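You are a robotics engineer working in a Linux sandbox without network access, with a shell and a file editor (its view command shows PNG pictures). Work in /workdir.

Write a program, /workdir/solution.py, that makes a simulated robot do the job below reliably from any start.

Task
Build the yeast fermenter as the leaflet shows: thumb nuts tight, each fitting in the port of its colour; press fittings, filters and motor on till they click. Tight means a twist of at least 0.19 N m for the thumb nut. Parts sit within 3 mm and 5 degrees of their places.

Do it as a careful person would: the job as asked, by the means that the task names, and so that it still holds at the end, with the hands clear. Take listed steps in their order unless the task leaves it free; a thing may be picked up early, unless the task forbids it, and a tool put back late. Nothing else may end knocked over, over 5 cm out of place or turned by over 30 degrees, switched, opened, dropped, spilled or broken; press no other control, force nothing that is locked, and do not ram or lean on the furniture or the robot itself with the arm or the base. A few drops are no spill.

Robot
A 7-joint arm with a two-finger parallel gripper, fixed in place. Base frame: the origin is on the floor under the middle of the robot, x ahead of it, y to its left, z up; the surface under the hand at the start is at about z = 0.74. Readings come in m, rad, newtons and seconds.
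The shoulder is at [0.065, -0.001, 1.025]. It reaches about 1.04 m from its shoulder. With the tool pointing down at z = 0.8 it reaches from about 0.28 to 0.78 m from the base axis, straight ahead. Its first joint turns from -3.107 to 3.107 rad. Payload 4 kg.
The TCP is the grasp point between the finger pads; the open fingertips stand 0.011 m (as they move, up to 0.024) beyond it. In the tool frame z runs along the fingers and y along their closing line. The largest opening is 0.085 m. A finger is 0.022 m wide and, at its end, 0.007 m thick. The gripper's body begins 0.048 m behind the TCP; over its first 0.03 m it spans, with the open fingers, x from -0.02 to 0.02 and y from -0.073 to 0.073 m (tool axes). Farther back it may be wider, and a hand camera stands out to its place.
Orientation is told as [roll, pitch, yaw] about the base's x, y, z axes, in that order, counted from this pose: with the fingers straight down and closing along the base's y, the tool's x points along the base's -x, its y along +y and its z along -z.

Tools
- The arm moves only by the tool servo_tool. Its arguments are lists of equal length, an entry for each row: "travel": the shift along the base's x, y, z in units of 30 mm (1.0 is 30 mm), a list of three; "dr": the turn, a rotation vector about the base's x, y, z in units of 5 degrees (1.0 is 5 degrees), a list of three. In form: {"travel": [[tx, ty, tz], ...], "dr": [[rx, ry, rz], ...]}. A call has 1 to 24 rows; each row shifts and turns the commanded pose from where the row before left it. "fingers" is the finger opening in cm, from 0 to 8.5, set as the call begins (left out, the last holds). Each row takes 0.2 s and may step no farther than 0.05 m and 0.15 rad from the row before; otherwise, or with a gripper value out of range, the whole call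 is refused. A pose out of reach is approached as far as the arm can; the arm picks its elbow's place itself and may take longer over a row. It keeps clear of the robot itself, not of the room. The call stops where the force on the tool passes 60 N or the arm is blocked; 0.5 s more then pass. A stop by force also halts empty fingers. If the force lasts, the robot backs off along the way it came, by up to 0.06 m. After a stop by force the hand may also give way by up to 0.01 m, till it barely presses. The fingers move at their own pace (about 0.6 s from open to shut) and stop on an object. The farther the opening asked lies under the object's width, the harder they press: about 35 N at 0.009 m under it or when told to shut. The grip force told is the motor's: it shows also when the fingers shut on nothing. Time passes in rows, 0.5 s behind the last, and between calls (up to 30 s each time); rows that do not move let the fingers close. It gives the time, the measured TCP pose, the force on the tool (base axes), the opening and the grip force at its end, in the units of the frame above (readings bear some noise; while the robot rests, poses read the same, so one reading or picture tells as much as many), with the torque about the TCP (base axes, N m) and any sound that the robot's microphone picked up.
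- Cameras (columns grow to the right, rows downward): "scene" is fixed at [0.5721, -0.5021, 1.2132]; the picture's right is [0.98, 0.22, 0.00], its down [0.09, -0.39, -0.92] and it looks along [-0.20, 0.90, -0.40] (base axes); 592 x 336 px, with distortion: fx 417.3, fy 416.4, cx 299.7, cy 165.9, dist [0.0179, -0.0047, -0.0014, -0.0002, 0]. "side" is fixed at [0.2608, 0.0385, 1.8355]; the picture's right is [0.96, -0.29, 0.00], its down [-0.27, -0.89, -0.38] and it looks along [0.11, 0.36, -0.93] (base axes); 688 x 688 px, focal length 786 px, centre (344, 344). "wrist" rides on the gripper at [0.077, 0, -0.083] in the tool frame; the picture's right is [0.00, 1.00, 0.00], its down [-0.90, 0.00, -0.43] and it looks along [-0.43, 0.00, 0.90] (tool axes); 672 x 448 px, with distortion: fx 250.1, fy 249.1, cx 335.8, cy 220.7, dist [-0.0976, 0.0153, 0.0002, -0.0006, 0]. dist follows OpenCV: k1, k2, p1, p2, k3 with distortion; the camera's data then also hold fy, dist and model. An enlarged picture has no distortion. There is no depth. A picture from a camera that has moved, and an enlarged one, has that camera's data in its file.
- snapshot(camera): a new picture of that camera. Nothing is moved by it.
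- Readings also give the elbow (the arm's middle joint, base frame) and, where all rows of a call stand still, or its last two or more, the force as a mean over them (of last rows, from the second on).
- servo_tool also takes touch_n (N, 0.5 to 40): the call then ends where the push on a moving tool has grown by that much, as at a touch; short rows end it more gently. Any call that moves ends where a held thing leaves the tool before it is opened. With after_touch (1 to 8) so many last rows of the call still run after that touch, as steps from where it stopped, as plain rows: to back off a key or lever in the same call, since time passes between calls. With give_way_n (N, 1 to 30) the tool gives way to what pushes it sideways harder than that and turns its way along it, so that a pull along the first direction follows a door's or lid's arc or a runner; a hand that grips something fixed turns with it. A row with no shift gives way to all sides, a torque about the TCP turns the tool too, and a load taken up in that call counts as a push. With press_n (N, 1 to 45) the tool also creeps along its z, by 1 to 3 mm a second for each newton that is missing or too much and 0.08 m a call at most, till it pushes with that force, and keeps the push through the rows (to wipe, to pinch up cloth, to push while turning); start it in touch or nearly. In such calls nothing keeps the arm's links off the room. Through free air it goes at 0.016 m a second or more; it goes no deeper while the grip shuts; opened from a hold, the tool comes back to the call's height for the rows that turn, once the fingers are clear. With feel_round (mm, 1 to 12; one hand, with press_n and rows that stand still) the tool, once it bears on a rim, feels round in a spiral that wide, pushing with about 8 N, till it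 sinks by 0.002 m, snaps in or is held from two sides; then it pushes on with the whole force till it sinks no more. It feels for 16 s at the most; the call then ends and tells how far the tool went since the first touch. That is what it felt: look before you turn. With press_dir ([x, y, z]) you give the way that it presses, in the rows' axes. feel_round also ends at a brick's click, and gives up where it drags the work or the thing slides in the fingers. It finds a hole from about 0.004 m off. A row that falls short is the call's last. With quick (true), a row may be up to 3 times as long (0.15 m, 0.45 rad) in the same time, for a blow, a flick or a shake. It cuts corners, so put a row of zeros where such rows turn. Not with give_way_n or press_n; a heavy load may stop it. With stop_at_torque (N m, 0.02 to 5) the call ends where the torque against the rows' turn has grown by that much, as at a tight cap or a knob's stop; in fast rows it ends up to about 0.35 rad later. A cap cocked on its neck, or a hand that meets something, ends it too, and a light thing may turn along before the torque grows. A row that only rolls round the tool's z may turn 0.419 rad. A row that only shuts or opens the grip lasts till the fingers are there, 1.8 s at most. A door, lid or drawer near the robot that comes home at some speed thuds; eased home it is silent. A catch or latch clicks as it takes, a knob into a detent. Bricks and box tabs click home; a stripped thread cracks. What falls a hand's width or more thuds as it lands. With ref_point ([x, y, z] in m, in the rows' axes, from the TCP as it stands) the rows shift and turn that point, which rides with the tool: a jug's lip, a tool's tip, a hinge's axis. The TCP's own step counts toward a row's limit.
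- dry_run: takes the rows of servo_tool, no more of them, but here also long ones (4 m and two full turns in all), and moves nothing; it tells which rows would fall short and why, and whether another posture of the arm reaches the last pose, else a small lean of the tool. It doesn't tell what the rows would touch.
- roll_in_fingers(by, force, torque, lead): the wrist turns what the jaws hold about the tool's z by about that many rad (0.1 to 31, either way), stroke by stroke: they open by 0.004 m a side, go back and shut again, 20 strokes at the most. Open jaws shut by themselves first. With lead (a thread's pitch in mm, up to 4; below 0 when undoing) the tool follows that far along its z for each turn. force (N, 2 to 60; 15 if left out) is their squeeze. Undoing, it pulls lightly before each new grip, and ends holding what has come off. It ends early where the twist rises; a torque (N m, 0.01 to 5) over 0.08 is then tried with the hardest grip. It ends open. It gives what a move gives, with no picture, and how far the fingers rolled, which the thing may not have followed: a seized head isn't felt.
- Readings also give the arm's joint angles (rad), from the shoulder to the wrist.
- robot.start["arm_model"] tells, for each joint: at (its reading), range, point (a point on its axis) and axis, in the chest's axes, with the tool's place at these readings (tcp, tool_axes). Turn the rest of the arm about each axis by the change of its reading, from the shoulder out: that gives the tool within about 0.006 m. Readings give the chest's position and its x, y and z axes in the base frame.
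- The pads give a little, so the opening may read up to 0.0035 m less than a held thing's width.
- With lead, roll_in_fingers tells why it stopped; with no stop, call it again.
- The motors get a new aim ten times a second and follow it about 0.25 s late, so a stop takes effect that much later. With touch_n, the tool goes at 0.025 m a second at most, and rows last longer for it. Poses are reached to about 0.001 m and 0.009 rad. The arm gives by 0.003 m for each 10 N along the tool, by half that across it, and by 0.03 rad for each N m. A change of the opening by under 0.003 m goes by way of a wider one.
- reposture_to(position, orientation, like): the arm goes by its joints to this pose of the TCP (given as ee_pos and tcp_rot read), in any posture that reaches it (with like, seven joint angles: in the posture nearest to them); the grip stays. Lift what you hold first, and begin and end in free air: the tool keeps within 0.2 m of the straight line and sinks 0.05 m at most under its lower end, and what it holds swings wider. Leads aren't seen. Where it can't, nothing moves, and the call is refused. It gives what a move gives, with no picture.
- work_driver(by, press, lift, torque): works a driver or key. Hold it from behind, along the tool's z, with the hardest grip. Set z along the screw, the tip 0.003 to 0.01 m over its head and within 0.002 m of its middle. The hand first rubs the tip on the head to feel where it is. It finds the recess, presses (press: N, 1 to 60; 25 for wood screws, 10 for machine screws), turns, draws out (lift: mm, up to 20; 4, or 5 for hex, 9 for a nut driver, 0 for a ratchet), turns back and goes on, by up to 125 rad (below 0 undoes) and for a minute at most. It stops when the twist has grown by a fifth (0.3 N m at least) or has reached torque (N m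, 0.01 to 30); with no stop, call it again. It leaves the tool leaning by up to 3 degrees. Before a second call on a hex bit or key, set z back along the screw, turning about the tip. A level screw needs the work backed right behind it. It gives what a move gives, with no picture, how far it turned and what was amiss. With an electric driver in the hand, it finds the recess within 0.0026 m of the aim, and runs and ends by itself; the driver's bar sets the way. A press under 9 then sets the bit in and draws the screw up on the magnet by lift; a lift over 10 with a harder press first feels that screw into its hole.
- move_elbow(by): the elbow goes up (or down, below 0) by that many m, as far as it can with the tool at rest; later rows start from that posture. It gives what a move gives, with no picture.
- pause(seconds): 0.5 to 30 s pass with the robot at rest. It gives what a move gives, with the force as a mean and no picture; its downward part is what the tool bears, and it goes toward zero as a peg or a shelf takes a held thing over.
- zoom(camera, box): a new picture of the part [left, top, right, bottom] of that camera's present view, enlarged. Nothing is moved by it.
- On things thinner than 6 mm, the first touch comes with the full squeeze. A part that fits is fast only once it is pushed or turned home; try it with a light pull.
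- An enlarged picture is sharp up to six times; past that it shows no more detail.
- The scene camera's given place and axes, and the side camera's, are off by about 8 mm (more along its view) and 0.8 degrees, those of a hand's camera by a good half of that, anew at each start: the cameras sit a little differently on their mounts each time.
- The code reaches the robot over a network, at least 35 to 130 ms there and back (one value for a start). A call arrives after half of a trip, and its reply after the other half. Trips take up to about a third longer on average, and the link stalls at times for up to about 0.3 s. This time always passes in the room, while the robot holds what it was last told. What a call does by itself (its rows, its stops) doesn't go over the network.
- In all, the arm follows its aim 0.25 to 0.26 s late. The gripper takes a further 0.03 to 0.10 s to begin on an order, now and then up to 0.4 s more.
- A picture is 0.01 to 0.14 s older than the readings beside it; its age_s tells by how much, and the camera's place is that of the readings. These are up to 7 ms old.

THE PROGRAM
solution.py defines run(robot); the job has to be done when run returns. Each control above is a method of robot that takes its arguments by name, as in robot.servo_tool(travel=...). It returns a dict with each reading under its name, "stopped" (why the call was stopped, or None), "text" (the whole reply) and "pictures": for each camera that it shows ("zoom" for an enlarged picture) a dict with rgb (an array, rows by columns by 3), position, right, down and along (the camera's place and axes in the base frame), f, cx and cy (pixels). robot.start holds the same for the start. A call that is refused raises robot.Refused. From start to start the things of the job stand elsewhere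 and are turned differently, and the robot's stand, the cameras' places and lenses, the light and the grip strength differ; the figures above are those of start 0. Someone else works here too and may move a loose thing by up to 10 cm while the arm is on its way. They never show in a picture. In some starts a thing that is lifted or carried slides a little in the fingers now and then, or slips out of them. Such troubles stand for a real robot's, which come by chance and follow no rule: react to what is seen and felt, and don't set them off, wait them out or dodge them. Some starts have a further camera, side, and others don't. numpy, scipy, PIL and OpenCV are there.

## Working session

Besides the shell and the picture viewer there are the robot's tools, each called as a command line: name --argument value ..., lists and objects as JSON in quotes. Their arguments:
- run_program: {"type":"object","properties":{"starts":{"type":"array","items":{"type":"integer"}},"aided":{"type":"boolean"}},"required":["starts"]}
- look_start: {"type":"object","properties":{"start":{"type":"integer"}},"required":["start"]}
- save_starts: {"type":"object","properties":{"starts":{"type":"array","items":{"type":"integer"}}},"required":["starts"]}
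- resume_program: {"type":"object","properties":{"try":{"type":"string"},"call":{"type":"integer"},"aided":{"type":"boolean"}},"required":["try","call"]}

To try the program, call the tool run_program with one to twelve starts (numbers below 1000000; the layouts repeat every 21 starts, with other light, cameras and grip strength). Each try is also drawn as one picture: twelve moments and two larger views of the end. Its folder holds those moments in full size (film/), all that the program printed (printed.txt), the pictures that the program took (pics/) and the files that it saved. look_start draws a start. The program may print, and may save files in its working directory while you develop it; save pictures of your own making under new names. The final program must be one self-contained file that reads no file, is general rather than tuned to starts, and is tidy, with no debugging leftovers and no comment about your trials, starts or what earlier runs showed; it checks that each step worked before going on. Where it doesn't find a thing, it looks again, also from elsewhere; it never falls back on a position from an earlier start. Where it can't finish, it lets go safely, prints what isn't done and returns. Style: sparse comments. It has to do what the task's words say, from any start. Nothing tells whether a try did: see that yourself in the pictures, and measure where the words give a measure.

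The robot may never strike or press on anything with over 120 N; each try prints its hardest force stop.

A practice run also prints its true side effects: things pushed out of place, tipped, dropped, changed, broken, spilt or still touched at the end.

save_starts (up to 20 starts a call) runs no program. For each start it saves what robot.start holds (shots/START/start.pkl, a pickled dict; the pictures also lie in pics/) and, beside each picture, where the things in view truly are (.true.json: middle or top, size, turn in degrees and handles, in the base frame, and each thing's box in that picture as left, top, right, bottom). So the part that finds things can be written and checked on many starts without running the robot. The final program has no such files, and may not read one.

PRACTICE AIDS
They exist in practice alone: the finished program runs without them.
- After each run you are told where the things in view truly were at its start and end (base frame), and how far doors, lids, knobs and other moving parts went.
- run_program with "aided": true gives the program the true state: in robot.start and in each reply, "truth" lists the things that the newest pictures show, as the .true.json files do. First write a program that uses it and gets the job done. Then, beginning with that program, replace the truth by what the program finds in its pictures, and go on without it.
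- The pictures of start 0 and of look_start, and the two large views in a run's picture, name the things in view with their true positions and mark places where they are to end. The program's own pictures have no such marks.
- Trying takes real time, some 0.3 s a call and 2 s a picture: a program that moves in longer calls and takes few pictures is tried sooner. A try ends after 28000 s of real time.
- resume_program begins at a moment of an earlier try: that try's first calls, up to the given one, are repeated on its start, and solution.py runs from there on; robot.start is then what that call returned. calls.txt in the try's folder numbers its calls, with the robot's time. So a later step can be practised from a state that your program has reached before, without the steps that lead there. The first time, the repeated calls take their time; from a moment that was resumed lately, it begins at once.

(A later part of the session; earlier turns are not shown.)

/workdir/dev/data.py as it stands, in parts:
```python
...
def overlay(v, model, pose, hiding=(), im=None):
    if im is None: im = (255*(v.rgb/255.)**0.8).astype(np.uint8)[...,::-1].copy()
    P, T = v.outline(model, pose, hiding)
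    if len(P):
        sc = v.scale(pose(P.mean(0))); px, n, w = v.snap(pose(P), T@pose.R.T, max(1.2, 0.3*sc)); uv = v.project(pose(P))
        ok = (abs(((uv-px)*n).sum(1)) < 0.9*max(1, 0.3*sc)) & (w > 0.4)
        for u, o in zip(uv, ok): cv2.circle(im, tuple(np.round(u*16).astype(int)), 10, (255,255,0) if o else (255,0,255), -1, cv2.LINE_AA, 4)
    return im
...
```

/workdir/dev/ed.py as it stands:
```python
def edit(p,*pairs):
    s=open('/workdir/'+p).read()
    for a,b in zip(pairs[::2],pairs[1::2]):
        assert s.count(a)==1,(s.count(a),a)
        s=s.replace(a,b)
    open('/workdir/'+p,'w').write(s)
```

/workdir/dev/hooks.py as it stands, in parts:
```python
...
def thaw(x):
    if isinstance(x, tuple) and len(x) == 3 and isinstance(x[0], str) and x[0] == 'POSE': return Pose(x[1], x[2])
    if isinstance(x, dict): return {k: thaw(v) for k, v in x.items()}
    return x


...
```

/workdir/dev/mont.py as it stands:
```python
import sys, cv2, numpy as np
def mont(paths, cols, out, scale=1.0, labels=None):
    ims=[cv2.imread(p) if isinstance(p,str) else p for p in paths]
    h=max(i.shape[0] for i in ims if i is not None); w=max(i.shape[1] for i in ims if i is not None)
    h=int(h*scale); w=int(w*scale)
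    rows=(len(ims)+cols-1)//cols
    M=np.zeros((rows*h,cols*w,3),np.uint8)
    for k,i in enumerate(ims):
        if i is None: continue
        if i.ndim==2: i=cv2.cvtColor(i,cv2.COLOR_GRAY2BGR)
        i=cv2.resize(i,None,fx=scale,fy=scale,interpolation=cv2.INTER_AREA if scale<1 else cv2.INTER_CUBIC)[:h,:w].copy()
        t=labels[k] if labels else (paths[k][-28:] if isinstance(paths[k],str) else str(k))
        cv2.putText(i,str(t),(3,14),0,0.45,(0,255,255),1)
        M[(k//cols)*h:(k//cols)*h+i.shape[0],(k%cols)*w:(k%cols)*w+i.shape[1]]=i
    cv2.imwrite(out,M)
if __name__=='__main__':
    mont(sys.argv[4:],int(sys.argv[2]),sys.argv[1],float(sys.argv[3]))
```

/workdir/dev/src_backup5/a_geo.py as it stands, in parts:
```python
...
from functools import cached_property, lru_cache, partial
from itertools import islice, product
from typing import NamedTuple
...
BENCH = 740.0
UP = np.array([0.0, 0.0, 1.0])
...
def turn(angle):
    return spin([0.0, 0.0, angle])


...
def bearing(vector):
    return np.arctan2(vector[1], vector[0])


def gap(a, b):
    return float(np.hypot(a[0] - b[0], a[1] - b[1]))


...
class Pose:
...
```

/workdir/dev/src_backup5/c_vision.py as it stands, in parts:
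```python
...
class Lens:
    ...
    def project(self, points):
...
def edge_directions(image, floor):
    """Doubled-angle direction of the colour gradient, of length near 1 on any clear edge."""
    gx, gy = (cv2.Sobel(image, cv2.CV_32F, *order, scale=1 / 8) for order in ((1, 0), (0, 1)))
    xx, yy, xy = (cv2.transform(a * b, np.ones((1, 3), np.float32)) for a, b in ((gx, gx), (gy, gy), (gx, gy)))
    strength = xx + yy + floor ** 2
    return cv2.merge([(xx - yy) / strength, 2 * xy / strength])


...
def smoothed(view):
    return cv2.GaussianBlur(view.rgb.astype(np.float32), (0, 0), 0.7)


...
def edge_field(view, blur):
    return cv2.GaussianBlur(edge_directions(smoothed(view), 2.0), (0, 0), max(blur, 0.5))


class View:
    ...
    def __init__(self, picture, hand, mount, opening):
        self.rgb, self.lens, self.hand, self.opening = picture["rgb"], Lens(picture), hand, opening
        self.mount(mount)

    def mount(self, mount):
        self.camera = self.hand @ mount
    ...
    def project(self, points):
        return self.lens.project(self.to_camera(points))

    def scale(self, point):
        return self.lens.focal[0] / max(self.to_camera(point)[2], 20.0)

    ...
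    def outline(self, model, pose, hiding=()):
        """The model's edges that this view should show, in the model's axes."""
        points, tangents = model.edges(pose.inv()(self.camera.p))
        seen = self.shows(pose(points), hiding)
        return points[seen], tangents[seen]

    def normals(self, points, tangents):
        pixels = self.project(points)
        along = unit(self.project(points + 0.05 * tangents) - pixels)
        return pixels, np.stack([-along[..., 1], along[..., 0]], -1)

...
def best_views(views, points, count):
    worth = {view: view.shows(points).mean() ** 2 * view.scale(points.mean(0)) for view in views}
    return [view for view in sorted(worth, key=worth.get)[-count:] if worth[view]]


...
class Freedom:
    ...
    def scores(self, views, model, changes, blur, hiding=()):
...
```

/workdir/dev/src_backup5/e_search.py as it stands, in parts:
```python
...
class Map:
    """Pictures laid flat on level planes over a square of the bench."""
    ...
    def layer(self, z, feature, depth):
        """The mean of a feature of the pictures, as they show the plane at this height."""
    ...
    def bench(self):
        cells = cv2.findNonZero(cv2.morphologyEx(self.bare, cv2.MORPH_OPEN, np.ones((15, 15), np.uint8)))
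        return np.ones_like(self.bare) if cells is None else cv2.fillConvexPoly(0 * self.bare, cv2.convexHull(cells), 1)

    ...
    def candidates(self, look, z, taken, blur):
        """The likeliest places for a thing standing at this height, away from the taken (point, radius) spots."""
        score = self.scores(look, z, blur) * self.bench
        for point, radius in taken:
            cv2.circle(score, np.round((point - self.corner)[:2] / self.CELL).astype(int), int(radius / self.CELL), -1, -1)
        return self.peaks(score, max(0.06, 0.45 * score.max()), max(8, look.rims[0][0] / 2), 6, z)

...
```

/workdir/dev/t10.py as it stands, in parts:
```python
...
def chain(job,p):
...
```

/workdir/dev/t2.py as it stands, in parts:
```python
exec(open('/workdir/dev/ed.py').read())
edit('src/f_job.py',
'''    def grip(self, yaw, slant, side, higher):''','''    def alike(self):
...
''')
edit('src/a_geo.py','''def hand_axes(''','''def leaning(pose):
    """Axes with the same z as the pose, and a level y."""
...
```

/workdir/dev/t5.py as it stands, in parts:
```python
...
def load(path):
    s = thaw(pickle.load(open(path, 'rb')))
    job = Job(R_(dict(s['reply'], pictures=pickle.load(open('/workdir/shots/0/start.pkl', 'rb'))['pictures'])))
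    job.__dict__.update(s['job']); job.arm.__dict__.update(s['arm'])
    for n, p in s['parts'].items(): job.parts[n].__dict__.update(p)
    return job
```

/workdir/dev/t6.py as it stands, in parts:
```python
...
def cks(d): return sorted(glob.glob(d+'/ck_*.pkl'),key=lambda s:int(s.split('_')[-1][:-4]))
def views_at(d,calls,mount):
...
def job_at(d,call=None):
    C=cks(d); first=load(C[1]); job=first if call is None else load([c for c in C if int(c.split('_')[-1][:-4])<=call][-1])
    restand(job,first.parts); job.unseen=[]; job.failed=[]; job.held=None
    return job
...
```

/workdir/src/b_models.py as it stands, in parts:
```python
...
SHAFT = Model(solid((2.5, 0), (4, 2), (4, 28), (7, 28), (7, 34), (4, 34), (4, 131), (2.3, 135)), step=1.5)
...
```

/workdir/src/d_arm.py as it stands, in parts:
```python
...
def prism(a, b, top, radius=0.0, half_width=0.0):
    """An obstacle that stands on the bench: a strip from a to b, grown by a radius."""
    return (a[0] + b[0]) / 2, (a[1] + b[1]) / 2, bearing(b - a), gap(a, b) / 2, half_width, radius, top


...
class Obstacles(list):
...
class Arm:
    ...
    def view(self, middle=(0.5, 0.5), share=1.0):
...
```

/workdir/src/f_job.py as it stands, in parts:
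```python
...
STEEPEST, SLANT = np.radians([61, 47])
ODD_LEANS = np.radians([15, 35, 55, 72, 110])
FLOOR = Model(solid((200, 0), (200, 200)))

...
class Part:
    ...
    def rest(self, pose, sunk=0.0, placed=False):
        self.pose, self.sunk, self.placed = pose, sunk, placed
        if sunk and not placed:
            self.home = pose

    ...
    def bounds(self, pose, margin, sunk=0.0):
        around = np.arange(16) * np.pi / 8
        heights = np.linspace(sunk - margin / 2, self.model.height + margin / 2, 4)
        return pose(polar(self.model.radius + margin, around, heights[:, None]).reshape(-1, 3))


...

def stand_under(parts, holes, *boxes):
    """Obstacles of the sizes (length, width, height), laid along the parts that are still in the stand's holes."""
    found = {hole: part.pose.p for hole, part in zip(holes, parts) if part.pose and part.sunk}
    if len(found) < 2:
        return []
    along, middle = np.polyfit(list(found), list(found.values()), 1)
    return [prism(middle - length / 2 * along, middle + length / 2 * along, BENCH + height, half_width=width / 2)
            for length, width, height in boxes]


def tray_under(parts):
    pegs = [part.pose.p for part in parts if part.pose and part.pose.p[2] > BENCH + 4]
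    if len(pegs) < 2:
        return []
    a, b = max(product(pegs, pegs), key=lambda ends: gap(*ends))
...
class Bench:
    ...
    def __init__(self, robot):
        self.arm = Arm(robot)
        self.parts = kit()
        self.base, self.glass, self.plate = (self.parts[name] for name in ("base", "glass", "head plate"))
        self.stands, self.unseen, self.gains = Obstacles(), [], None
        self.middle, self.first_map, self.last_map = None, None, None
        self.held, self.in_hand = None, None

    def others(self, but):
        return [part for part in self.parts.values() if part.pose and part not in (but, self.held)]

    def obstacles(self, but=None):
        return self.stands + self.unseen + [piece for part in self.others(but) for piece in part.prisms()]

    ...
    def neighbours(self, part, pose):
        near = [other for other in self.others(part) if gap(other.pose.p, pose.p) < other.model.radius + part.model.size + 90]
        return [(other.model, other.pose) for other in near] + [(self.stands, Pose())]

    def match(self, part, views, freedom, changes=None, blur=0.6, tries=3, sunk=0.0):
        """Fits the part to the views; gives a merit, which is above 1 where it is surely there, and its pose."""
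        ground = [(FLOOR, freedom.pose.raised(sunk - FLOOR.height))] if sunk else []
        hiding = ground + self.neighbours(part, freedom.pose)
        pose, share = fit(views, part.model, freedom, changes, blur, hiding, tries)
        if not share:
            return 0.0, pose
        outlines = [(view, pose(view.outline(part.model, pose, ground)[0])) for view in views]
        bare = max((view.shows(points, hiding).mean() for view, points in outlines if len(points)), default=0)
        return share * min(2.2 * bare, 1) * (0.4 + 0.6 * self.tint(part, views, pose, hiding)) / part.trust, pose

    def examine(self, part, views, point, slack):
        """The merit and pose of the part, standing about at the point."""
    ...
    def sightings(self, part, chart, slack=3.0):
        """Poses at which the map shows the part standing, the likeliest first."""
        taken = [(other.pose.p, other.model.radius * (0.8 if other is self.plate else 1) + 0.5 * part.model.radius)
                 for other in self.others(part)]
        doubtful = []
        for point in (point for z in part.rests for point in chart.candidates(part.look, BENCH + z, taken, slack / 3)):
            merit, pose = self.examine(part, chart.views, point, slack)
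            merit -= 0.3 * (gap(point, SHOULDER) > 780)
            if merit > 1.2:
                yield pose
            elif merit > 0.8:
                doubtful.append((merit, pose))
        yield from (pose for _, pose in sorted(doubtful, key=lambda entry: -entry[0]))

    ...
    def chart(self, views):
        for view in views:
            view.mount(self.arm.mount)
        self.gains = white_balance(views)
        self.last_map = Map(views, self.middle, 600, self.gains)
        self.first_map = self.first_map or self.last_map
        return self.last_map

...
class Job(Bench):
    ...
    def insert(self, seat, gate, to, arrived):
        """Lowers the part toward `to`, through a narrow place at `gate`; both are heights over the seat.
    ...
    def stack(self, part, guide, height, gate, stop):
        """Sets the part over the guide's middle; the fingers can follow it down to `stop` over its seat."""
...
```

```bash
cd /workdir; cat dev/t5.py dev/t6.py dev/t7.py dev/ed.py; ls runs | tail -30; ls runs/024_start121 | head -30; grep -n "find shaft\|examine shaft\|find condenser\|find plug" runs/024_start121/log.txt | head -20
```

```text
exec(open('/workdir/dev/data.py').read())
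def thaw(x):
    if isinstance(x, tuple) and len(x) == 3 and isinstance(x[0], str) and x[0] == 'POSE': return Pose(x[1], x[2])
    if isinstance(x, dict): return {k: thaw(v) for k, v in x.items()}
    return x
class R_:
    Refused=Exception
    def __init__(s,st): s.start=st
def load(path):
    s = thaw(pickle.load(open(path, 'rb')))
    job = Job(R_(dict(s['reply'], pictures=pickle.load(open('/workdir/shots/0/start.pkl', 'rb'))['pictures'])))
    job.__dict__.update(s['job']); job.arm.__dict__.update(s['arm'])
    for n, p in s['parts'].items(): job.parts[n].__dict__.update(p)
    return job
exec(open('/workdir/dev/t5.py').read())
def cks(d): return sorted(glob.glob(d+'/ck_*.pkl'),key=lambda s:int(s.split('_')[-1][:-4]))
def views_at(d,calls,mount):
    V=[]
    with open(d+'/views.pkl','rb') as f:
        while True:
            try: r=pickle.load(f)
            except EOFError: break
            if r[0] in calls: V.append(mkview(r,mount))
            if r[0]>=max(calls): break
    return V
def restand(job,P):
    card=[prism(np.array([*o[:2],0]),np.array([*o[2:4],0]),o[5],10) for o in job.stands if len(o)==6 and o[4]==10]
    if job.stands and len(job.stands[0])==7: job.stands=Obstacles(job.stands); return
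    rack,block,tray=([P[n] for n in ns] for ns in (("red probe","green probe","yellow probe","sparger"),("shaft","condenser","plug"),("lower impeller","upper impeller","spacer","orange filter","blue filter")))
    job.stands=Obstacles(stand_under(rack,(-75,-25,25,75),(222,33,RACK_TOP),(222,74,5))+stand_under(block,(-55,0,55),(171,50,BLOCK_TOP))+tray_under(tray)+card)
def job_at(d,call=None):
    C=cks(d); first=load(C[1]); job=first if call is None else load([c for c in C if int(c.split('_')[-1][:-4])<=call][-1])
    restand(job,first.parts); job.unseen=[]; job.failed=[]; job.held=None
    return job
def plan_all(job):
    out=[]; P=job.parts
    seats={"shaft":(29.5,0),"lower impeller":(63.5,38),"spacer":(77.5,23),"upper impeller":(105.5,0),"glass":(22.3,0),"cage":(30,28),"gasket":(133.3,0),"head plate":(145,0)}
    for name,step in job.steps():
        if name not in P: continue
        p=P[name]; a=step.args
        try: g=job.plan_grip(p)
        except Trouble: out.append(name+' NOGRIP'); continue
        r1=clearance(g(hand_cloud(p.opening)),job.obstacles(p)); job.held,job.in_hand=p,g.inv()@p.pose; stop=0
        if name in seats: seat=job.base.pose@Pose(seats[name][0]*UP); stop=seats[name][1]
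        elif 'nut' in name: seat=job.base.pose@Pose(a[2]+NUT_START*UP)
        else: seat=P[a[2]].pose@Pose(a[3])
        yaws=np.arange(0,2*np.pi-0.01,p.period if p.model in (PLATE,CAGE) else np.pi/12)
        h=job.choose([(job.hand_for(seat@Pose(stop*UP,turn(y))),0) for y in yaws],p.opening,lift=40)
        if h is None: out.append(name+' NOSEAT'); job.held=None; p.rest(seat,p.stem,True); continue
        r2=clearance(h(hand_cloud(p.opening)),job.obstacles()); tilt=180-np.degrees(g.lean)
        if min(r1,r2)<3 or tilt>1 or Posture(h).awkward: out.append(f'{name} t{tilt:.0f} {r1:.1f}/{r2:.1f}')
        p.rest((h@job.in_hand).raised(-stop),p.stem,True); job.held=None
    return out
exec(open('/workdir/dev/t6.py').read())
import re
def reinspect(d,call,name,point,odd=False,reach=None):
    job=job_at(d,call); p=job.parts[name]; p.rest(None)
    calls=[]; n=0
    for l in open(d+'/log.txt'):
        if m:=re.match(r'  #(\d+)',l): n=int(m.group(1))
        if l.startswith(' look_round') and n>=call-1: k=int(l.split()[1]); break
    allc=[r for r in range(call-14,call+1)]; V=views_at(d,allc,job.arm.mount)[-k:]
    job.look_round=lambda *a,**kw: V
    M=[]; match=job.match
    def mm(*a,**k):
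        r=match(*a,**k)
        if sys._getframe(1).f_code.co_name=='inspect': M.append(r)
        return r
    job.match=mm; t=time.time()
    ok=job.inspect(p,np.array([*point,BENCH]),reach or 0.3*p.model.size+14,np.union1d(p.leans,ODD_LEANS) if odd else p.leans)
    m,pose=max(M,key=lambda e:e[0]); pose=p.pose if ok else pose
    T=pickle.load(open(d+'/truths.pkl','rb')).get(call,[]); c=pose(p.model.middle)
    tr=min(T,key=lambda t:np.linalg.norm(np.array(t['centre'])*1000-c),default=None)
    print(d[-10:],call,name,ok,f'{m:.2f} lean={np.degrees(pose.lean):.0f} z={p.model.lowest(pose)-BENCH:.0f} {time.time()-t:.0f}s',tr and (tr['name'][:8],(c-np.array(tr['centre'])*1000).round(),tr['tilt']))
    return np.hstack([overlay(v,p.model,pose,job.neighbours(p,pose)) for v in V])
def edit(p,*pairs):
    s=open('/workdir/'+p).read()
    for a,b in zip(pairs[::2],pairs[1::2]):
        assert s.count(a)==1,(s.count(a),a)
        s=s.replace(a,b)
    open('/workdir/'+p,'w').write(s)
022_start3
022_start4
022_start6
022_start7
022_start8
022_start9
023_start100
023_start101
023_start102
023_start103
023_start104
023_start105
023_start106
023_start107
023_start108
023_start109
023_start110
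023_start111
024_start112
024_start113
024_start114
024_start115
024_start116
024_start117
024_start118
024_start119
024_start120
024_start121
024_start122
024_start123
calls.txt
ck_0.pkl
ck_301.pkl
ck_315.pkl
ck_416.pkl
ck_431.pkl
ck_449.pkl
ck_509.pkl
ck_526.pkl
ck_78.pkl
film
film.png
fit_080_SHAFT.jpg
fit_086_SHAFT.jpg
fit_090_SHAFT.jpg
fit_093_SHAFT.jpg
fit_094_SHAFT.jpg
fit_100_SHAFT.jpg
fit_127_SHAFT.jpg
fit_128_SHAFT.jpg
fit_134_SHAFT.jpg
fit_139_SHAFT.jpg
fit_149_SHAFT.jpg
fit_159_SHAFT.jpg
fit_223_SHAFT.jpg
fit_226_SHAFT.jpg
fit_227_SHAFT.jpg
fit_233_SHAFT.jpg
fit_260_SHAFT.jpg
fit_261_SHAFT.jpg
53: find plug (True, (array([663.05,  75.16, 750.  ]), 0))
62: find condenser (True, (array([642.61, 126.49, 750.  ]), 0))
63: examine shaft 0.12 [843.51 -46.14 744.  ]
64: examine shaft 0.80 [411.01 706.36 744.  ]
65: examine shaft 0.53 [618.51 552.61 744.  ]
66: examine shaft 0.55 [809.76 297.61 744.  ]
67: examine shaft 0.43 [531.01 663.86 744.  ]
68: examine shaft 0.38 [472.26 687.61 744.  ]
69: find shaft (False, None)
90: examine shaft 0.48 [492.26 -21.14 744.  ]
91: examine shaft 0.57 [686.01 327.61 744.  ]
92: examine shaft 0.47 [616.01 -11.14 744.  ]
93: examine shaft 0.70 [584.76 726.36 744.  ]
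94: examine shaft 0.87 [ 42.26 373.86 744.  ]
95: examine shaft 0.59 [591.01 532.61 744.  ]
96: find shaft (True, (array([ 41.52, 374.09, 744.  ]), 0))
137: examine shaft 0.63 [412.26 706.36 744.  ]
140: examine shaft 0.16 [843.51 -47.39 744.  ]
143: examine shaft 0.56 [618.51 552.61 744.  ]
146: examine shaft 0.39 [809.76 297.61 744.  ]
```

```bash
cd /workdir; cat dev/data.py; cat > dev/t11.py <<'EOF'
exec(open('/workdir/dev/t6.py').read())
def first_chart(d):
    C=cks(d); s=thaw(pickle.load(open(C[1],'rb'))); job=job_at(d)
    m=s['job']['first_map']; job.first_map=Map(views_at(d,[c for _,c in m[1]],job.arm.mount),job.middle,600,m[2]); job.gains=m[2]
    return job
EOF
cat > /tmp/a.py <<'EOF'
exec(open('/workdir/dev/t11.py').read())
d='/workdir/runs/024_start121'; job=first_chart(d); P=job.parts
a,b=P['condenser'].pose.p,P['plug'].pose.p; pt=2*a-b; pt[2]=744
print(pt)
sh=P['shaft']; sh.rest(None); job.stands=Obstacles()
print(job.examine(sh,job.first_map.views,pt,3.0))
V=best_views(job.first_map.views,sh.bounds(Pose(pt),0,28),3)
ims=[]
for v in V:
    im=overlay(v,SHAFT,Pose(pt)); u=v.project(pt+60*UP).astype(int); im=np.pad(im,((150,150),(150,150),(0,0)))[u[1]:u[1]+300,u[0]:u[0]+300]; ims.append(im)
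cv2.imwrite('/tmp/a.png',cv2.resize(np.hstack(ims),None,fx=1.6,fy=1.6))
ch=job.first_map; sc=ch.scores(sh.look,744.0,1.0); c=((pt-ch.corner)[:2]/ch.CELL).astype(int); print(sc[c[1]-3:c[1]+4,c[0]-3:c[0]+4].max(), (sc*ch.bench).max(), ch.bench[c[1],c[0]])
EOF
python3 /tmp/a.py
```

```text
import pickle, glob, sys, time, os
exec(''.join(open(f).read() for f in sorted(glob.glob('/workdir/src/*.py'))))
np.set_printoptions(precision=2, suppress=True, linewidth=200)
def records(path):
    out = []
    with open(path + '/views.pkl', 'rb') as f:
        while True:
            try: out.append(pickle.load(f))
            except EOFError: return out
def mkview(r, mount=None):
    c, pic, p, R, op, mp, mR = r
    pic = dict(pic, rgb=cv2.imdecode(pic['rgb'], 1))
    v = View(pic, Pose(p, R), mount or Pose(mp, mR), op); v.call = c; v.rgb = pic['rgb']
    return v
def overlay(v, model, pose, hiding=(), im=None):
    if im is None: im = (255*(v.rgb/255.)**0.8).astype(np.uint8)[...,::-1].copy()
    P, T = v.outline(model, pose, hiding)
    if len(P):
        sc = v.scale(pose(P.mean(0))); px, n, w = v.snap(pose(P), T@pose.R.T, max(1.2, 0.3*sc)); uv = v.project(pose(P))
        ok = (abs(((uv-px)*n).sum(1)) < 0.9*max(1, 0.3*sc)) & (w > 0.4)
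        for u, o in zip(uv, ok): cv2.circle(im, tuple(np.round(u*16).astype(int)), 10, (255,255,0) if o else (255,0,255), -1, cv2.LINE_AA, 4)
    return im
sys.path.insert(0, '/workdir/dev')
from mont import mont
S11 = [1,3,5,7,8,10,11,14,15,16,19,20]
def load11(s):
    r=records(f'runs/011_start{s}'); tr=pickle.load(open(f'runs/011_start{s}/truth.pkl','rb'))
    m=Pose(*pickle.load(open('dev/M11.pkl','rb'))[s])
    return r,tr,m
[622.17 177.83 744.  ]
(1.4952886104583738, <__main__.Pose object at 0x7fe8de22dfd0>)
0.2501928 0.46957207 1
```

View /tmp/a.png

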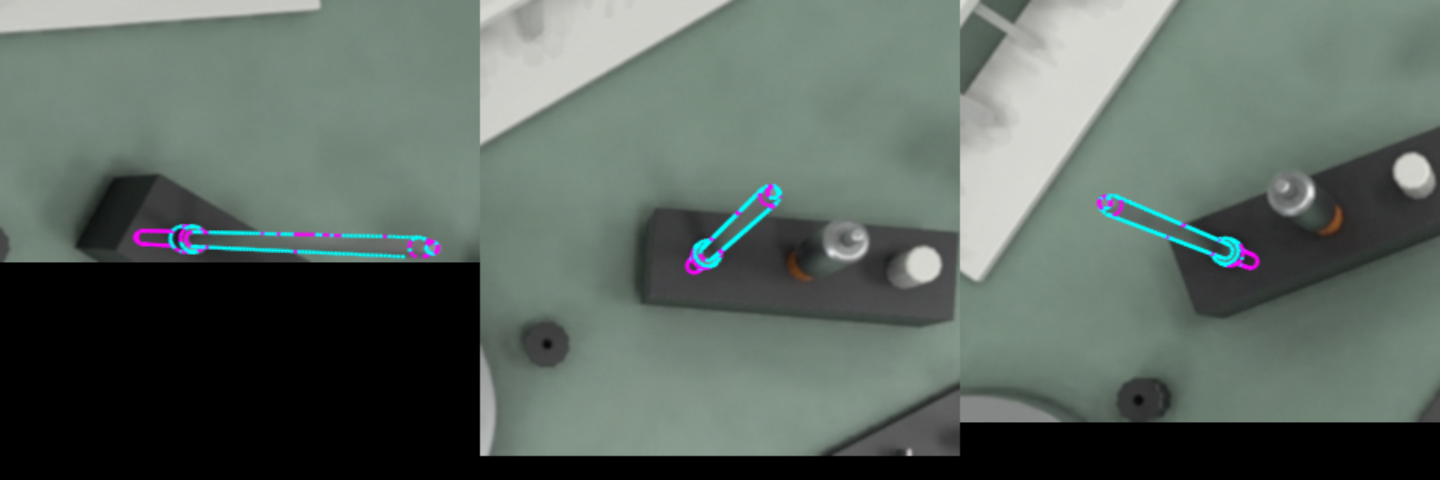

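```bash
cd /workdir; for s in 112 115 117; do echo == $s; grep -n "^ inspect\|^DROP\|^TROUBLE\|^FAILED" runs/024_start$s/log.txt | cut -c1-190 | grep -v "left the tool" | head -42; done
```

```text
== 112
174: inspect lower impeller @100 [ 230. -434.] False merit=0.65/0.00 [ 258.06 -422.96  779.04] lean=91 az=55 err=[ 3.04 38.79 18.9 ] ttilt=131
187: inspect lower impeller @106 [ 232. -431.] False merit=0.69/0.00 [ 261.51 -424.84  779.73] lean=92 az=55 err=[ 6.52 36.89 19.52] ttilt=131
200: inspect lower impeller @112 [ 236. -428.] False merit=0.59/0.00 [ 260.95 -419.67  751.34] lean=93 az=-158 err=[-4.51 33.66 -9.  ] ttilt=131
241: inspect lower impeller @120 [ 325. -382.] False merit=0.91/0.00 [ 273.9  -427.59  756.75] lean=92 az=49 err=[19.47 33.7  -3.47] ttilt=131
254: inspect lower impeller @128 [ 287. -447.] False merit=0.54/0.00 [ 260.6  -446.54  738.57] lean=17 az=28 err=[  3.42  10.41 -14.74] ttilt=131
266: inspect lower impeller @135 [ 278. -462.] False merit=0.71/0.00 [ 273.98 -428.86  756.87] lean=83 az=36 err=[20.58 31.24 -2.24] ttilt=131
280: inspect lower impeller @144 [  11. -499.] False merit=0.53/0.00 [  -8.57 -503.9   744.09] lean=96 az=143 err=[-106.12  -92.7   -11.6 ] ttilt=0
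291: inspect lower impeller @150 [  14. -498.] False merit=0.43/0.00 [  -1.01 -494.11  748.71] lean=96 az=141 err=[-98.42 -82.73  -7.01] ttilt=0
305: inspect lower impeller @159 [ 243. -407.] False merit=0.63/0.00 [ 276.93 -410.84  757.79] lean=98 az=-123 err=[14.11 39.37 -3.16] ttilt=131
372: inspect lower impeller @199 [ 242. -543.] False merit=1.09/0.00 [ 249.34 -546.23  759.68] lean=92 az=79 err=[ -8.32 -83.37  -0.51] ttilt=131
397: inspect lower impeller @209 [ 205. -677.] False merit=0.82/0.00 [ 215.33 -673.78  734.61] lean=83 az=169 err=[ -50.49 -216.43  -24.56] ttilt=131
417: inspect lower impeller @220 [ 325. -382.] False merit=0.73/0.00 [ 295.02 -419.46  756.36] lean=79 az=-140 err=[30.79 32.09 -2.25] ttilt=131
430: inspect lower impeller @228 [  79. -480.] False merit=0.61/0.00 [  73.9  -467.4   737.71] lean=114 az=-40 err=[-13.18 -64.48 -20.13] ttilt=0
442: inspect lower impeller @235 [ 275. -656.] False merit=0.59/0.00 [ 271.66 -628.96  757.42] lean=78 az=-11 err=[  19.37 -174.28   -1.09] ttilt=131
443:TROUBLE dev time limit
447:TROUBLE dev time limit
451:TROUBLE dev time limit
455:TROUBLE dev time limit
459:TROUBLE dev time limit
463:TROUBLE dev time limit
467:TROUBLE dev time limit
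471:TROUBLE dev time limit
475:TROUBLE dev time limit
476:FAILED lower impeller
622: inspect cage @358 [ 576. -127.] True merit=1.48/0.00 [ 575.76 -127.57  740.  ] lean=0 az=0 err=[-0.24  0.43  0.  ] ttilt=0
809:DROP green probe 4/16 [ 269.08 -571.21  168.  ] to base 198
813:TROUBLE the arm stopped on its way: None
846: inspect green probe @512 [ 356. -650.] True merit=1.41/0.00 [ 348.84 -582.69  745.93] lean=88 az=-84 err=[-0.34  0.7   0.05] ttilt=88
871:TROUBLE the green probe cannot be set in its place with this grip
1067:DROP motor 15/35 [ 230.99 -487.56   98.8 ] to base 142
1071:TROUBLE the arm stopped on its way: None
1105: inspect motor @698 [ 232. -488.] True merit=1.67/0.00 [ 231.42 -488.35  740.  ] lean=0 az=-0 
== 115
4:TROUBLE reposture_to was refused: it found no way there; nothing moved
91:DROP shaft 10/24 [438.67 378.13 151.2 ] to base 106
95:TROUBLE the arm stopped on its way: None
153: inspect shaft @102 [508. 390.] True merit=1.15/0.00 [445.35 384.26 755.67] lean=95 az=6 err=[1.25 3.9  3.65] ttilt=92
225: inspect shaft @157 [473. 380.] True merit=1.13/0.00 [443.82 382.93 751.9 ] lean=93 az=7 err=[-0.24  3.57  1.82] ttilt=92
238:TROUBLE the shaft cannot be set in its place with this grip
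336: inspect shaft @237 [286. 361.] True merit=1.39/0.00 [323.47 302.63 747.86] lean=91 az=122 err=[2.98 3.02 0.15] ttilt=92
369:TROUBLE the shaft is not in the fingers as it should be
378:TROUBLE the shaft is not in the fingers as it should be
471: inspect shaft @336 [682. -56.] True merit=1.13/0.00 [746.49 -57.22 748.1 ] lean=92 az=179 err=[ 0.04  3.19 -0.01] ttilt=92
484:TROUBLE the shaft cannot be set in its place with this grip
548:DROP lower impeller 2/22 [377.62 233.18  33.1 ] to base 234
552:TROUBLE the arm stopped on its way: None
588: inspect lower impeller @429 [377. 234.] True merit=1.48/0.00 [376.86 234.03 747.97] lean=0 az=0 err=[-0.14  0.03 -0.03] ttilt=0
655:DROP upper impeller 19/24 [386.57 436.93 175.4 ] to base 31
659:TROUBLE the arm stopped on its way: None
732: inspect upper impeller @506 [461. 395.] False merit=0.52/0.00 [433.22 420.94 754.95] lean=94 az=143 err=[ 29.65  25.16 -28.52] ttilt=90
753: inspect upper impeller @516 [449. 395.] False merit=0.62/0.00 [427.84 415.15 756.18] lean=92 az=139 err=[ 24.53  19.71 -27.04] ttilt=90
806: inspect upper impeller @522 [382. 467.] False merit=0.81/0.00 [370.69 420.87 754.03] lean=80 az=-104 err=[-28.99  14.18 -27.79] ttilt=90
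817: inspect upper impeller @528 [341. 793.] False merit=0.97/0.00 [348.31 796.87 742.76] lean=106 az=-132 err=[-38.18 324.87 -70.18] ttilt=0
832: inspect upper impeller @538 [504. 128.] False merit=0.44/0.00 [517.86 102.93 745.72] lean=88 az=46 err=[ 124.71 -292.03  -37.01] ttilt=90
843: inspect upper impeller @544 [435. 198.] False merit=0.56/0.00 [450.59 171.06 746.22] lean=94 az=48 err=[  57.31 -223.78  -37.24] ttilt=90
854: inspect upper impeller @550 [440. 193.] False merit=0.64/0.00 [452.35 168.21 739.14] lean=108 az=44 err=[  59.14 -227.15  -45.99] ttilt=90
868: inspect upper impeller @559 [387. 436.] False merit=0.56/0.00 [386.89 468.05 780.55] lean=20 az=-68 err=[  5.77  -1.14 -23.86] ttilt=0
936: inspect upper impeller @598 [346. 239.] False merit=0.40/0.00 [354.68 224.08 735.71] lean=109 az=136 err=[ -48.04 -171.3   -49.62] ttilt=90
963: inspect upper impeller @608 [678. 411.] False merit=1.01/0.00 [675.57 383.   734.81] lean=85 az=51 err=[281.91 -11.55 -47.57] ttilt=90
974: inspect upper impeller @614 [382. 467.] False merit=0.85/0.00 [340.64 447.98 757.93] lean=80 az=-155 err=[-47.62 -21.89 -51.83] ttilt=0
986: inspect upper impeller @621 [414. 139.] False merit=0.75/0.00 [443.8  112.11 736.23] lean=76 az=-135 err=[  41.   -292.69  -45.04] ttilt=90
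998: inspect upper impeller @628 [691. 453.] False merit=0.22/0.00 [667.47 424.31 743.92] lean=95 az=-128 err=[265.13  18.85 -39.74] ttilt=90
999:TROUBLE dev time limit
1003:TROUBLE dev time limit
1007:TROUBLE dev time limit
1011:TROUBLE dev time limit
1015:TROUBLE dev time limit
1019:TROUBLE dev time limit
1023:TROUBLE dev time limit
1027:TROUBLE dev time limit
1031:TROUBLE dev time limit
1032:FAILED upper impeller
1072: inspect glass @686 [257. 727.] True merit=2.04/0.00 [256.65 727.17 740.  ] lean=0 az=-0 err=[-0.35  0.17  0.  ] ttilt=0
1175:TROUBLE the cage does not go down
1180:TROUBLE the arm stopped on its way: stopped in row 13: the force on the tool passed its limit at 60 N (the readings are from after the stop); the commanded pose is now the measured one
== 117
91:DROP shaft 5/21 [477.26   5.27 107.1 ] to base 107
95:TROUBLE the arm stopped on its way: None
162: inspect shaft @105 [ 508. -112.] False merit=0.98/0.00 [494.96 -37.5  747.24] lean=90 az=-85 err=[ 26.86 -81.74 -44.25] ttilt=43
177: inspect shaft @111 [ 508. -112.] False merit=0.92/0.00 [494.27 -31.42 747.02] lean=91 az=-85 err=[ 26.14 -75.66 -45.03] ttilt=43
190: inspect shaft @117 [ 508. -112.] False merit=0.94/0.00 [ 506.99 -174.7   745.95] lean=89 az=95 err=[ 27.09 -84.47 -44.23] ttilt=43
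201: inspect shaft @123 [500. 110.] False merit=0.75/0.00 [466.61  38.83 789.69] lean=102 az=74 err=[ 11.14 125.09 -15.83] ttilt=43
213: inspect shaft @130 [435. -50.] False merit=0.83/0.00 [502.46 -62.58 751.46] lean=92 az=170 err=[-37.93 -27.5  -41.36] ttilt=43
224: inspect shaft @136 [420. -83.] False merit=0.69/0.00 [ 401.79 -192.06  750.  ] lean=95 az=81 err=[ -61.77 -102.64  -46.97] ttilt=43
235: inspect shaft @142 [541.  33.] False merit=0.66/0.00 [484.54  42.96 711.51] lean=90 az=-85 err=[ 15.97  -1.32 -79.01] ttilt=43
246: inspect shaft @148 [478.   6.] True merit=1.30/0.00 [ 467.97 -128.61  774.9 ] lean=89 az=87 err=[ -2.82 -38.2  -14.72] ttilt=43
329: inspect shaft @211 [ 508. -112.] False merit=0.97/0.00 [495.61 -44.09 748.06] lean=91 az=-85 err=[ 27.41 -88.32 -44.57] ttilt=43
357: inspect shaft @221 [929. 152.] False merit=0.72/0.00 [986.28 111.96 746.39] lean=100 az=82 err=[521.98 200.78 -56.01] ttilt=43
371: inspect shaft @228 [862. 166.] False merit=0.63/0.00 [808.37 113.54 747.87] lean=90 az=80 err=[346.13 203.01 -42.66] ttilt=43
381:TROUBLE the arm stopped on its way: stopped in row 18: the arm was blocked (hand on something outside); the commanded pose is now the measured one
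439: inspect shaft @279 [ 501. -104.] False merit=0.94/0.00 [495.28 -42.8  747.17] lean=92 az=-85 err=[ 26.98 -87.04 -45.67] ttilt=43
452: inspect shaft @285 [ 501. -102.] False merit=0.90/0.00 [ 506.87 -178.71  743.12] lean=88 az=95 err=[ 27.35 -88.49 -45.25] ttilt=43
469: inspect shaft @291 [ 508. -113.] False merit=0.94/0.00 [ 506.4  -168.95  746.26] lean=89 az=95 err=[ 26.58 -78.71 -43.57] ttilt=43
486: inspect shaft @297 [764. 125.] False merit=0.83/0.00 [713.44 131.26 710.95] lean=89 az=88 err=[242.12 221.71 -79.22] ttilt=43
501: inspect shaft @303 [782. 131.] False merit=0.70/0.00 [833.29 199.5  752.49] lean=88 az=-151 err=[300.48 189.45 -36.25] ttilt=43
514: inspect shaft @309 [783. 132.] False merit=0.71/0.00 [833.47 198.52 758.22] lean=92 az=-151 err=[300.29 189.09 -34.65] ttilt=43
530: inspect shaft @318 [722. 195.] False merit=1.03/0.00 [724.28 275.79 745.64] lean=90 az=-92 err=[247.52 231.35 -45.56] ttilt=43
545: inspect shaft @326 [789. 157.] False merit=0.71/0.00 [836.83 181.27 764.04] lean=106 az=-162 err=[301.17 183.99 -45.49] ttilt=43
563: inspect shaft @335 [815. 130.] False merit=0.60/0.00 [715.55 148.11 722.79] lean=99 az=40 err=[292.67 213.87 -78.92] ttilt=43
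582: inspect shaft @346 [919. 163.] False merit=0.80/0.00 [956.11 167.93 768.91] lean=101 az=-82 err=[491.27 125.27 -34.78] ttilt=43
598: inspect shaft @355 [791. 158.] False merit=0.78/0.00 [743.22 134.13 755.83] lean=91 az=92 err=[266.74 224.57 -36.3 ] ttilt=43
615: inspect shaft @363 [727. 341.] False merit=0.83/0.00 [739.5  266.53 770.26] lean=92 az=91 err=[264.48 356.97 -23.28] ttilt=43
638: inspect shaft @374 [919. 162.] False merit=0.98/0.00 [936.19 165.56 796.61] lean=88 az=-91 err=[460.8  121.1    7.46] ttilt=43
656: inspect shaft @383 [1006.   56.] False merit=0.78/0.00 [959.92 -65.53 765.74] lean=88 az=90 err=[485.44  24.93 -23.02] ttilt=43
659:TROUBLE dev time limit
663:TROUBLE dev time limit
667:TROUBLE dev time limit
671:TROUBLE dev time limit
675:TROUBLE dev time limit
679:TROUBLE dev time limit
683:TROUBLE dev time limit
687:TROUBLE dev time limit
688:FAILED shaft
812:DROP cage 10/28 [552.29 301.12  14.74] to base 198
816:TROUBLE the arm stopped on its way: None
842: inspect cage @507 [555. 287.] True merit=1.49/0.00 [555.29 287.15 740.  ] lean=0 az=0 err=[0.29 0.15 0.  ] ttilt=0
929:DROP nut 1 13/22 [466.7  112.61 187.11] to base 33
933:TROUBLE the arm stopped on its way: None
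```

```bash
cd /workdir; grep -n "^ inspect\|^DROP\|^FAILED" runs/024_start117/log.txt | cut -c1-170 | sed -n '29,40p'; python3 - <<'EOF'
import cv2,numpy as np,glob
fs=['runs/024_start112/nope_120.jpg','runs/024_start115/nope_522.jpg','runs/024_start117/nope_142.jpg']
f=[x for x in sorted(glob.glob('runs/024_start117/nope_*.jpg')) if int(x[-7:-4])>520]; print(f)
ims=[cv2.imread(x) for x in fs]
ims=[cv2.resize(i,(1500,int(i.shape[0]*1500/i.shape[1]))) for i in ims]
cv2.imwrite('/tmp/a.png',np.vstack(ims))
EOF
```

```text
842: inspect cage @507 [555. 287.] True merit=1.49/0.00 [555.29 287.15 740.  ] lean=0 az=0 err=[0.29 0.15 0.  ] ttilt=0
929:DROP nut 1 13/22 [466.7  112.61 187.11] to base 33
1036: inspect nut 1 @597 [459. 197.] False merit=0.80/0.00 [483.66 180.78 748.71] lean=92 az=107 err=[167.18  24.91   0.42] ttilt=0
1049: inspect nut 1 @605 [500. 110.] False merit=0.98/0.00 [502.44  22.13 878.58] lean=85 az=-175 err=[ 23.   -91.58 -26.69] ttilt=51
1063: inspect nut 1 @614 [500. 110.] False merit=0.43/0.00 [483.45 187.57 805.88] lean=93 az=-66 err=[  15.84   66.79 -100.55] ttilt=51
1075: inspect nut 1 @621 [471. 106.] False merit=0.00/0.00 [493.87 102.85 740.  ] lean=0 az=0 err=[  22.87  -10.15 -157.5 ] ttilt=51
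1086: inspect nut 1 @627 [469. 128.] False merit=0.12/0.00 [468.06 149.21 762.01] lean=12 az=-66 err=[  -2.21   34.59 -135.68] ttilt=51
1097: inspect nut 1 @633 [494. 108.] False merit=0.00/0.00 [471.37 100.85 740.  ] lean=0 az=0 err=[   0.37  -12.15 -157.5 ] ttilt=51
1108: inspect nut 1 @639 [486.  87.] False merit=0.00/0.00 [466.01  62.3  753.34] lean=89 az=59 err=[  -0.6   -43.42 -152.49] ttilt=51
1119: inspect nut 1 @645 [467. 113.] False merit=0.00/0.00 [497.98  93.38 740.  ] lean=0 az=0 err=[  26.98  -19.62 -157.5 ] ttilt=51
1172: inspect nut 1 @677 [535.  19.] False merit=1.48/0.00 [512.05  35.79 755.1 ] lean=113 az=-79 err=[  42.51  -84.92 -154.16] ttilt=51
1185: inspect nut 1 @683 [492. 206.] False merit=1.05/0.00 [483.23 178.02 733.33] lean=101 az=108 err=[166.71  21.98 -16.24] ttilt=0
['runs/024_start117/nope_597.jpg', 'runs/024_start117/nope_605.jpg', 'runs/024_start117/nope_614.jpg', 'runs/024_start117/nope_621.jpg', 'runs/024_start117/nope_627.jpg', 'runs/024_start117/nope_633.jpg', 'runs/024_start117/nope_639.jpg', 'runs/024_start117/nope_645.jpg', 'runs/024_start117/nope_677.jpg', 'runs/024_start117/nope_683.jpg', 'runs/024_start117/nope_690.jpg', 'runs/024_start117/nope_699.jpg', 'runs/024_start117/nope_706.jpg', 'runs/024_start117/nope_712.jpg', 'runs/024_start117/nope_718.jpg', 'runs/024_start117/nope_724.jpg', 'runs/024_start117/nope_730.jpg', 'runs/024_start117/nope_770.jpg', 'runs/024_start117/nope_780.jpg', 'runs/024_start117/nope_787.jpg', 'runs/024_start117/nope_796.jpg', 'runs/024_start117/nope_805.jpg', 'runs/024_start117/nope_812.jpg', 'runs/024_start117/nope_818.jpg', 'runs/024_start117/nope_824.jpg', 'runs/024_start117/nope_830.jpg', 'runs/024_start117/nope_867.jpg', 'runs/024_start117/nope_875.jpg']
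```

View /tmp/a.png

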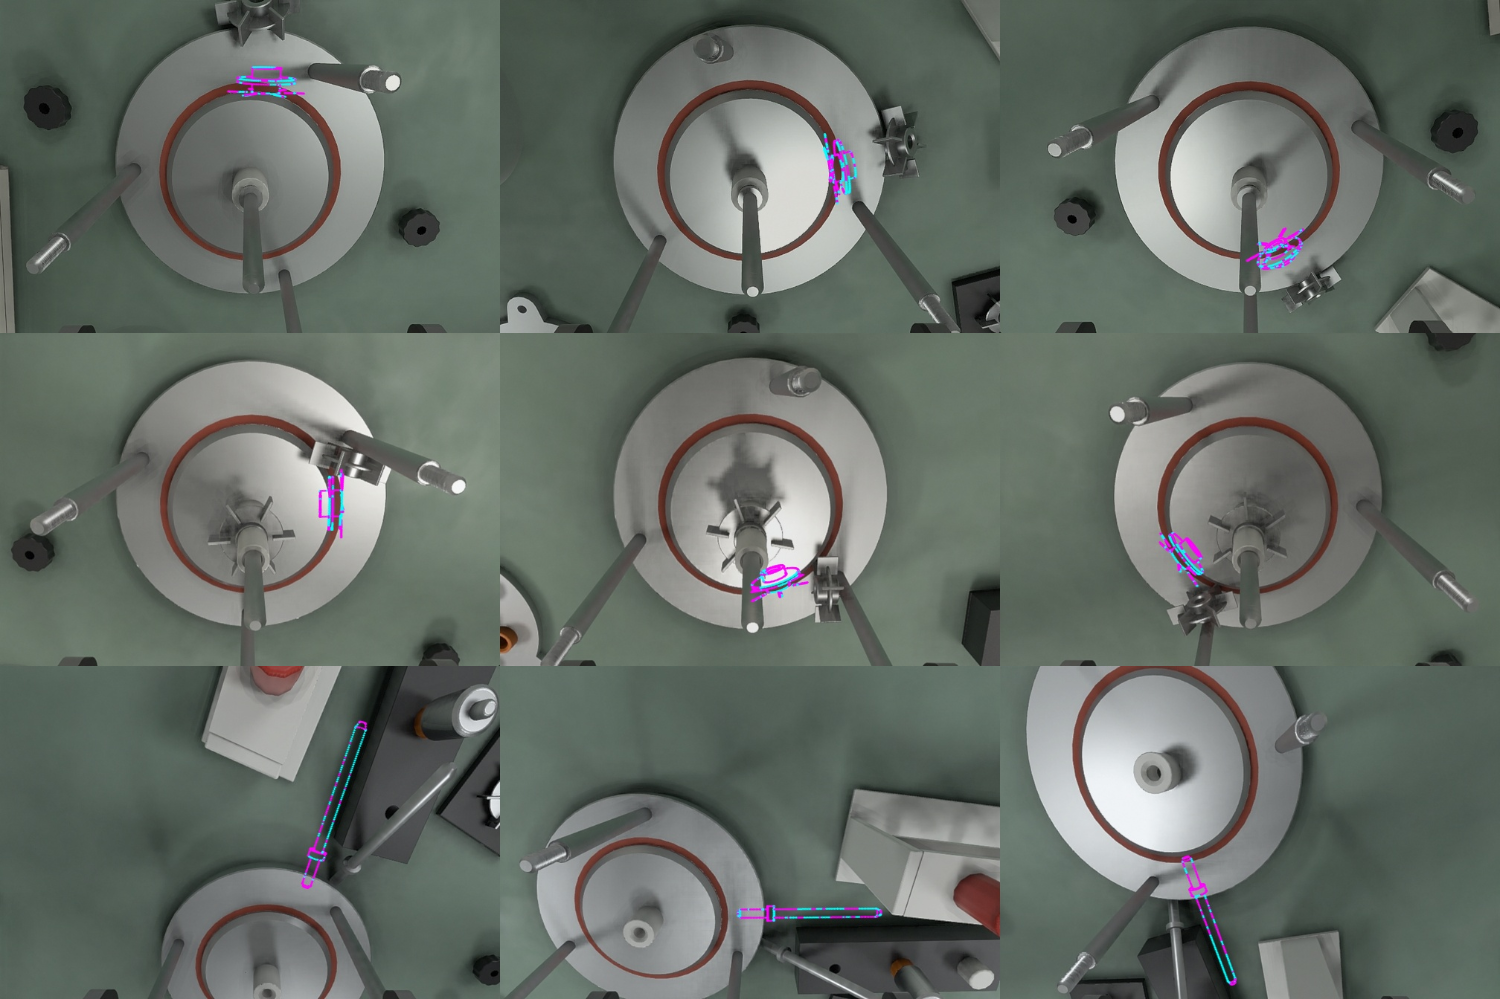

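```bash
cd /workdir; cp -r src dev/src_backup6; cat > /tmp/e.py <<'EOF'
import sys; sys.path.insert(0,'/workdir/dev')
from ed import edit
edit('src/a_geo.py','from itertools import islice, product','from itertools import combinations, islice, product')
edit('src/c_vision.py',
'''    return cv2.GaussianBlur(edge_directions(smoothed(view), 2.0), (0, 0), max(blur, 0.5))''',
'''    return cv2.GaussianBlur(edge_directions(smoothed(view), 2.0) * view.unexplained[..., None], (0, 0), max(blur, 0.5))''',
'''        self.mount(mount)

    def mount''','''        self.unexplained = np.ones(self.rgb.shape[:2], np.uint8)
        self.mount(mount)

    def mount''',
'''    def normals(self, points, tangents):''',
'''    def explain(self, things):
        """Keeps the edges of these known (model, pose) from drawing the search for something else."""
        for model, pose in things:
            points, tangents = self.outline(model, pose, [thing for thing in things if thing[1] is not pose])
            strokes = self.project(pose(np.stack([points - 2 * tangents, points + 2 * tangents], 1)))
            cv2.polylines(self.unexplained, list(np.int32(strokes.round())), False, 0, int(3 + 1.2 * self.scale(pose.p)))

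    def normals(self, points, tangents):''')
edit('src/f_job.py',
'''ODD_LEANS = np.radians([15, 35, 55, 72, 110])
''','''ODD_LEANS = np.radians([0, 18, 36, 54, 72, 108, 126, 144, 162, 180])
RACK = {"red probe": -75, "green probe": -25, "yellow probe": 25, "sparger": 75}
BLOCK = {"shaft": -55, "condenser": 0, "plug": 55}
TRAY = ("lower impeller", "upper impeller", "spacer", "orange filter", "blue filter")
''',
'''def stand_under(parts, holes, *boxes):
    """Obstacles of the sizes (length, width, height), laid along the parts that are still in the stand's holes."""
    found = {hole: part.pose.p for hole, part in zip(holes, parts) if part.pose and part.sunk}
    if len(found) < 2:
        return []
    along, middle = np.polyfit(list(found), list(found.values()), 1)
    return [prism(middle - length / 2 * along, middle + length / 2 * along, BENCH + height, half_width=width / 2)
            for length, width, height in boxes]


def tray_under(parts):
    pegs = [part.pose.p for part in parts if part.pose and part.pose.p[2] > BENCH + 4]
    if len(pegs) < 2:
''','''def stand_pose(parts, holes):
    """A stand's pose, from the two farthest of its parts that are as far apart as their holes."""
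    found = [(hole, parts[name].pose.p) for name, hole in holes.items() if parts[name].pose and parts[name].sunk]
    pairs = [(j - i, i, a, b) for (i, a), (j, b) in combinations(found, 2) if abs(gap(a, b) - (j - i)) < 6]
    if not pairs:
        return None
    _, hole, a, b = max(pairs, key=lambda pair: pair[0])
    return Pose([*a[:2], BENCH], turn(bearing(b - a))) @ Pose([-hole, 0, 0])


def boxes(pose, *sizes):
    return [prism(pose([-length / 2, 0, 0]), pose([length / 2, 0, 0]), BENCH + height, half_width=width / 2)
            for length, width, height in sizes if pose]


def tray_under(parts):
    pegs = [part.pose.p for part in parts if part.pose and part.pose.p[2] > BENCH + 4]
    pegs = [peg for peg in pegs if gap(peg, np.median(pegs, 0)) < 170]
    if len(pegs) < 2:
''',
'''        self.stands, self.unseen, self.gains = Obstacles(), [], None
''','''        self.stands, self.card, self.unseen, self.gains = Obstacles(), [], [], None
''',
'''        return self.stands + self.unseen + [piece''','''        return self.stands + self.card + self.unseen + [piece''',
'''        near = [other for other in self.others(part) if gap(other.pose.p, pose.p) < other.model.radius + part.model.size + 90]
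        return [(other.model, other.pose) for other in near] + [(self.stands, Pose())]
''','''        return [(other.model, other.pose) for other in self.others(part)
                if gap(other.pose.p, pose.p) < other.model.radius + part.model.size + 90]
''',
'''        hiding = ground + self.neighbours(part, freedom.pose)
''','''        hiding = ground + self.neighbours(part, freedom.pose) + [(self.stands, Pose())]
''',
'''        doubtful = []
        for point in (point for z in part.rests for point in chart.candidates(part.look, BENCH + z, taken, slack / 3)):
            merit, pose = self.examine(part, chart.views, point, slack)
''','''        taken += [(point, 30) for point in self.behind_card()]
        stands = [(stand_pose(self.parts, holes), holes[part.name]) for holes in (RACK, BLOCK) if part.name in holes]
        homes = [part.home.p] if part.home else [stand([hole, 0, part.rests[0]]) for stand, hole in stands if stand]
        seen = (point for z in part.rests for point in chart.candidates(part.look, BENCH + z, taken, slack / 3))
        doubtful = []
        for point in chain(homes, seen):
            merit, pose = self.examine(part, chart.views, point, slack)
''')
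EOF
grep -n "def card" -A16 src/e_search.py | head -3; cat > /tmp/b.py <<'EOF'
exec(open('/workdir/dev/t11.py').read())
ims=[]
for s in (112,117,121,123,115,118):
    d=f'/workdir/runs/024_start{s}'; job=first_chart(d); ch=job.first_map
    im=cv2.merge(list(ch.layer(BENCH,lambda f:f,3)))[...,::-1].clip(0,255).astype(np.uint8).copy()
    for o in job.stands:
        x,y,a,hl,hw,r,top=o; c=lambda p:tuple(np.round((p-ch.corner[:2])/ch.CELL).astype(int))
        u=np.array([np.cos(a),np.sin(a)]); v=np.array([-u[1],u[0]]); m=np.array([x,y])
        cv2.polylines(im,[np.array([c(m+i*hl*u+j*hw*v) for i,j in((1,1),(1,-1),(-1,-1),(-1,1))])],True,(0,0,255),2)
    cv2.drawContours(im,cv2.findContours(ch.bench,cv2.RETR_EXTERNAL,cv2.CHAIN_APPROX_SIMPLE)[0],-1,(255,0,0),2)
    ims.append(cv2.resize(im,(520,520)))
cv2.imwrite('/tmp/a.png',np.vstack([np.hstack(ims[:3]),np.hstack(ims[3:])]))
EOF
python3 /tmp/b.py
```

```text
160:    def card(self, base):
161-        """Obstacles for the leaflet, which leans back from the front edge of the largest pale patch behind the base."""
162-        pale = cv2.blur(self.colour(BENCH, "white"), (17, 17)) > 0.5
```

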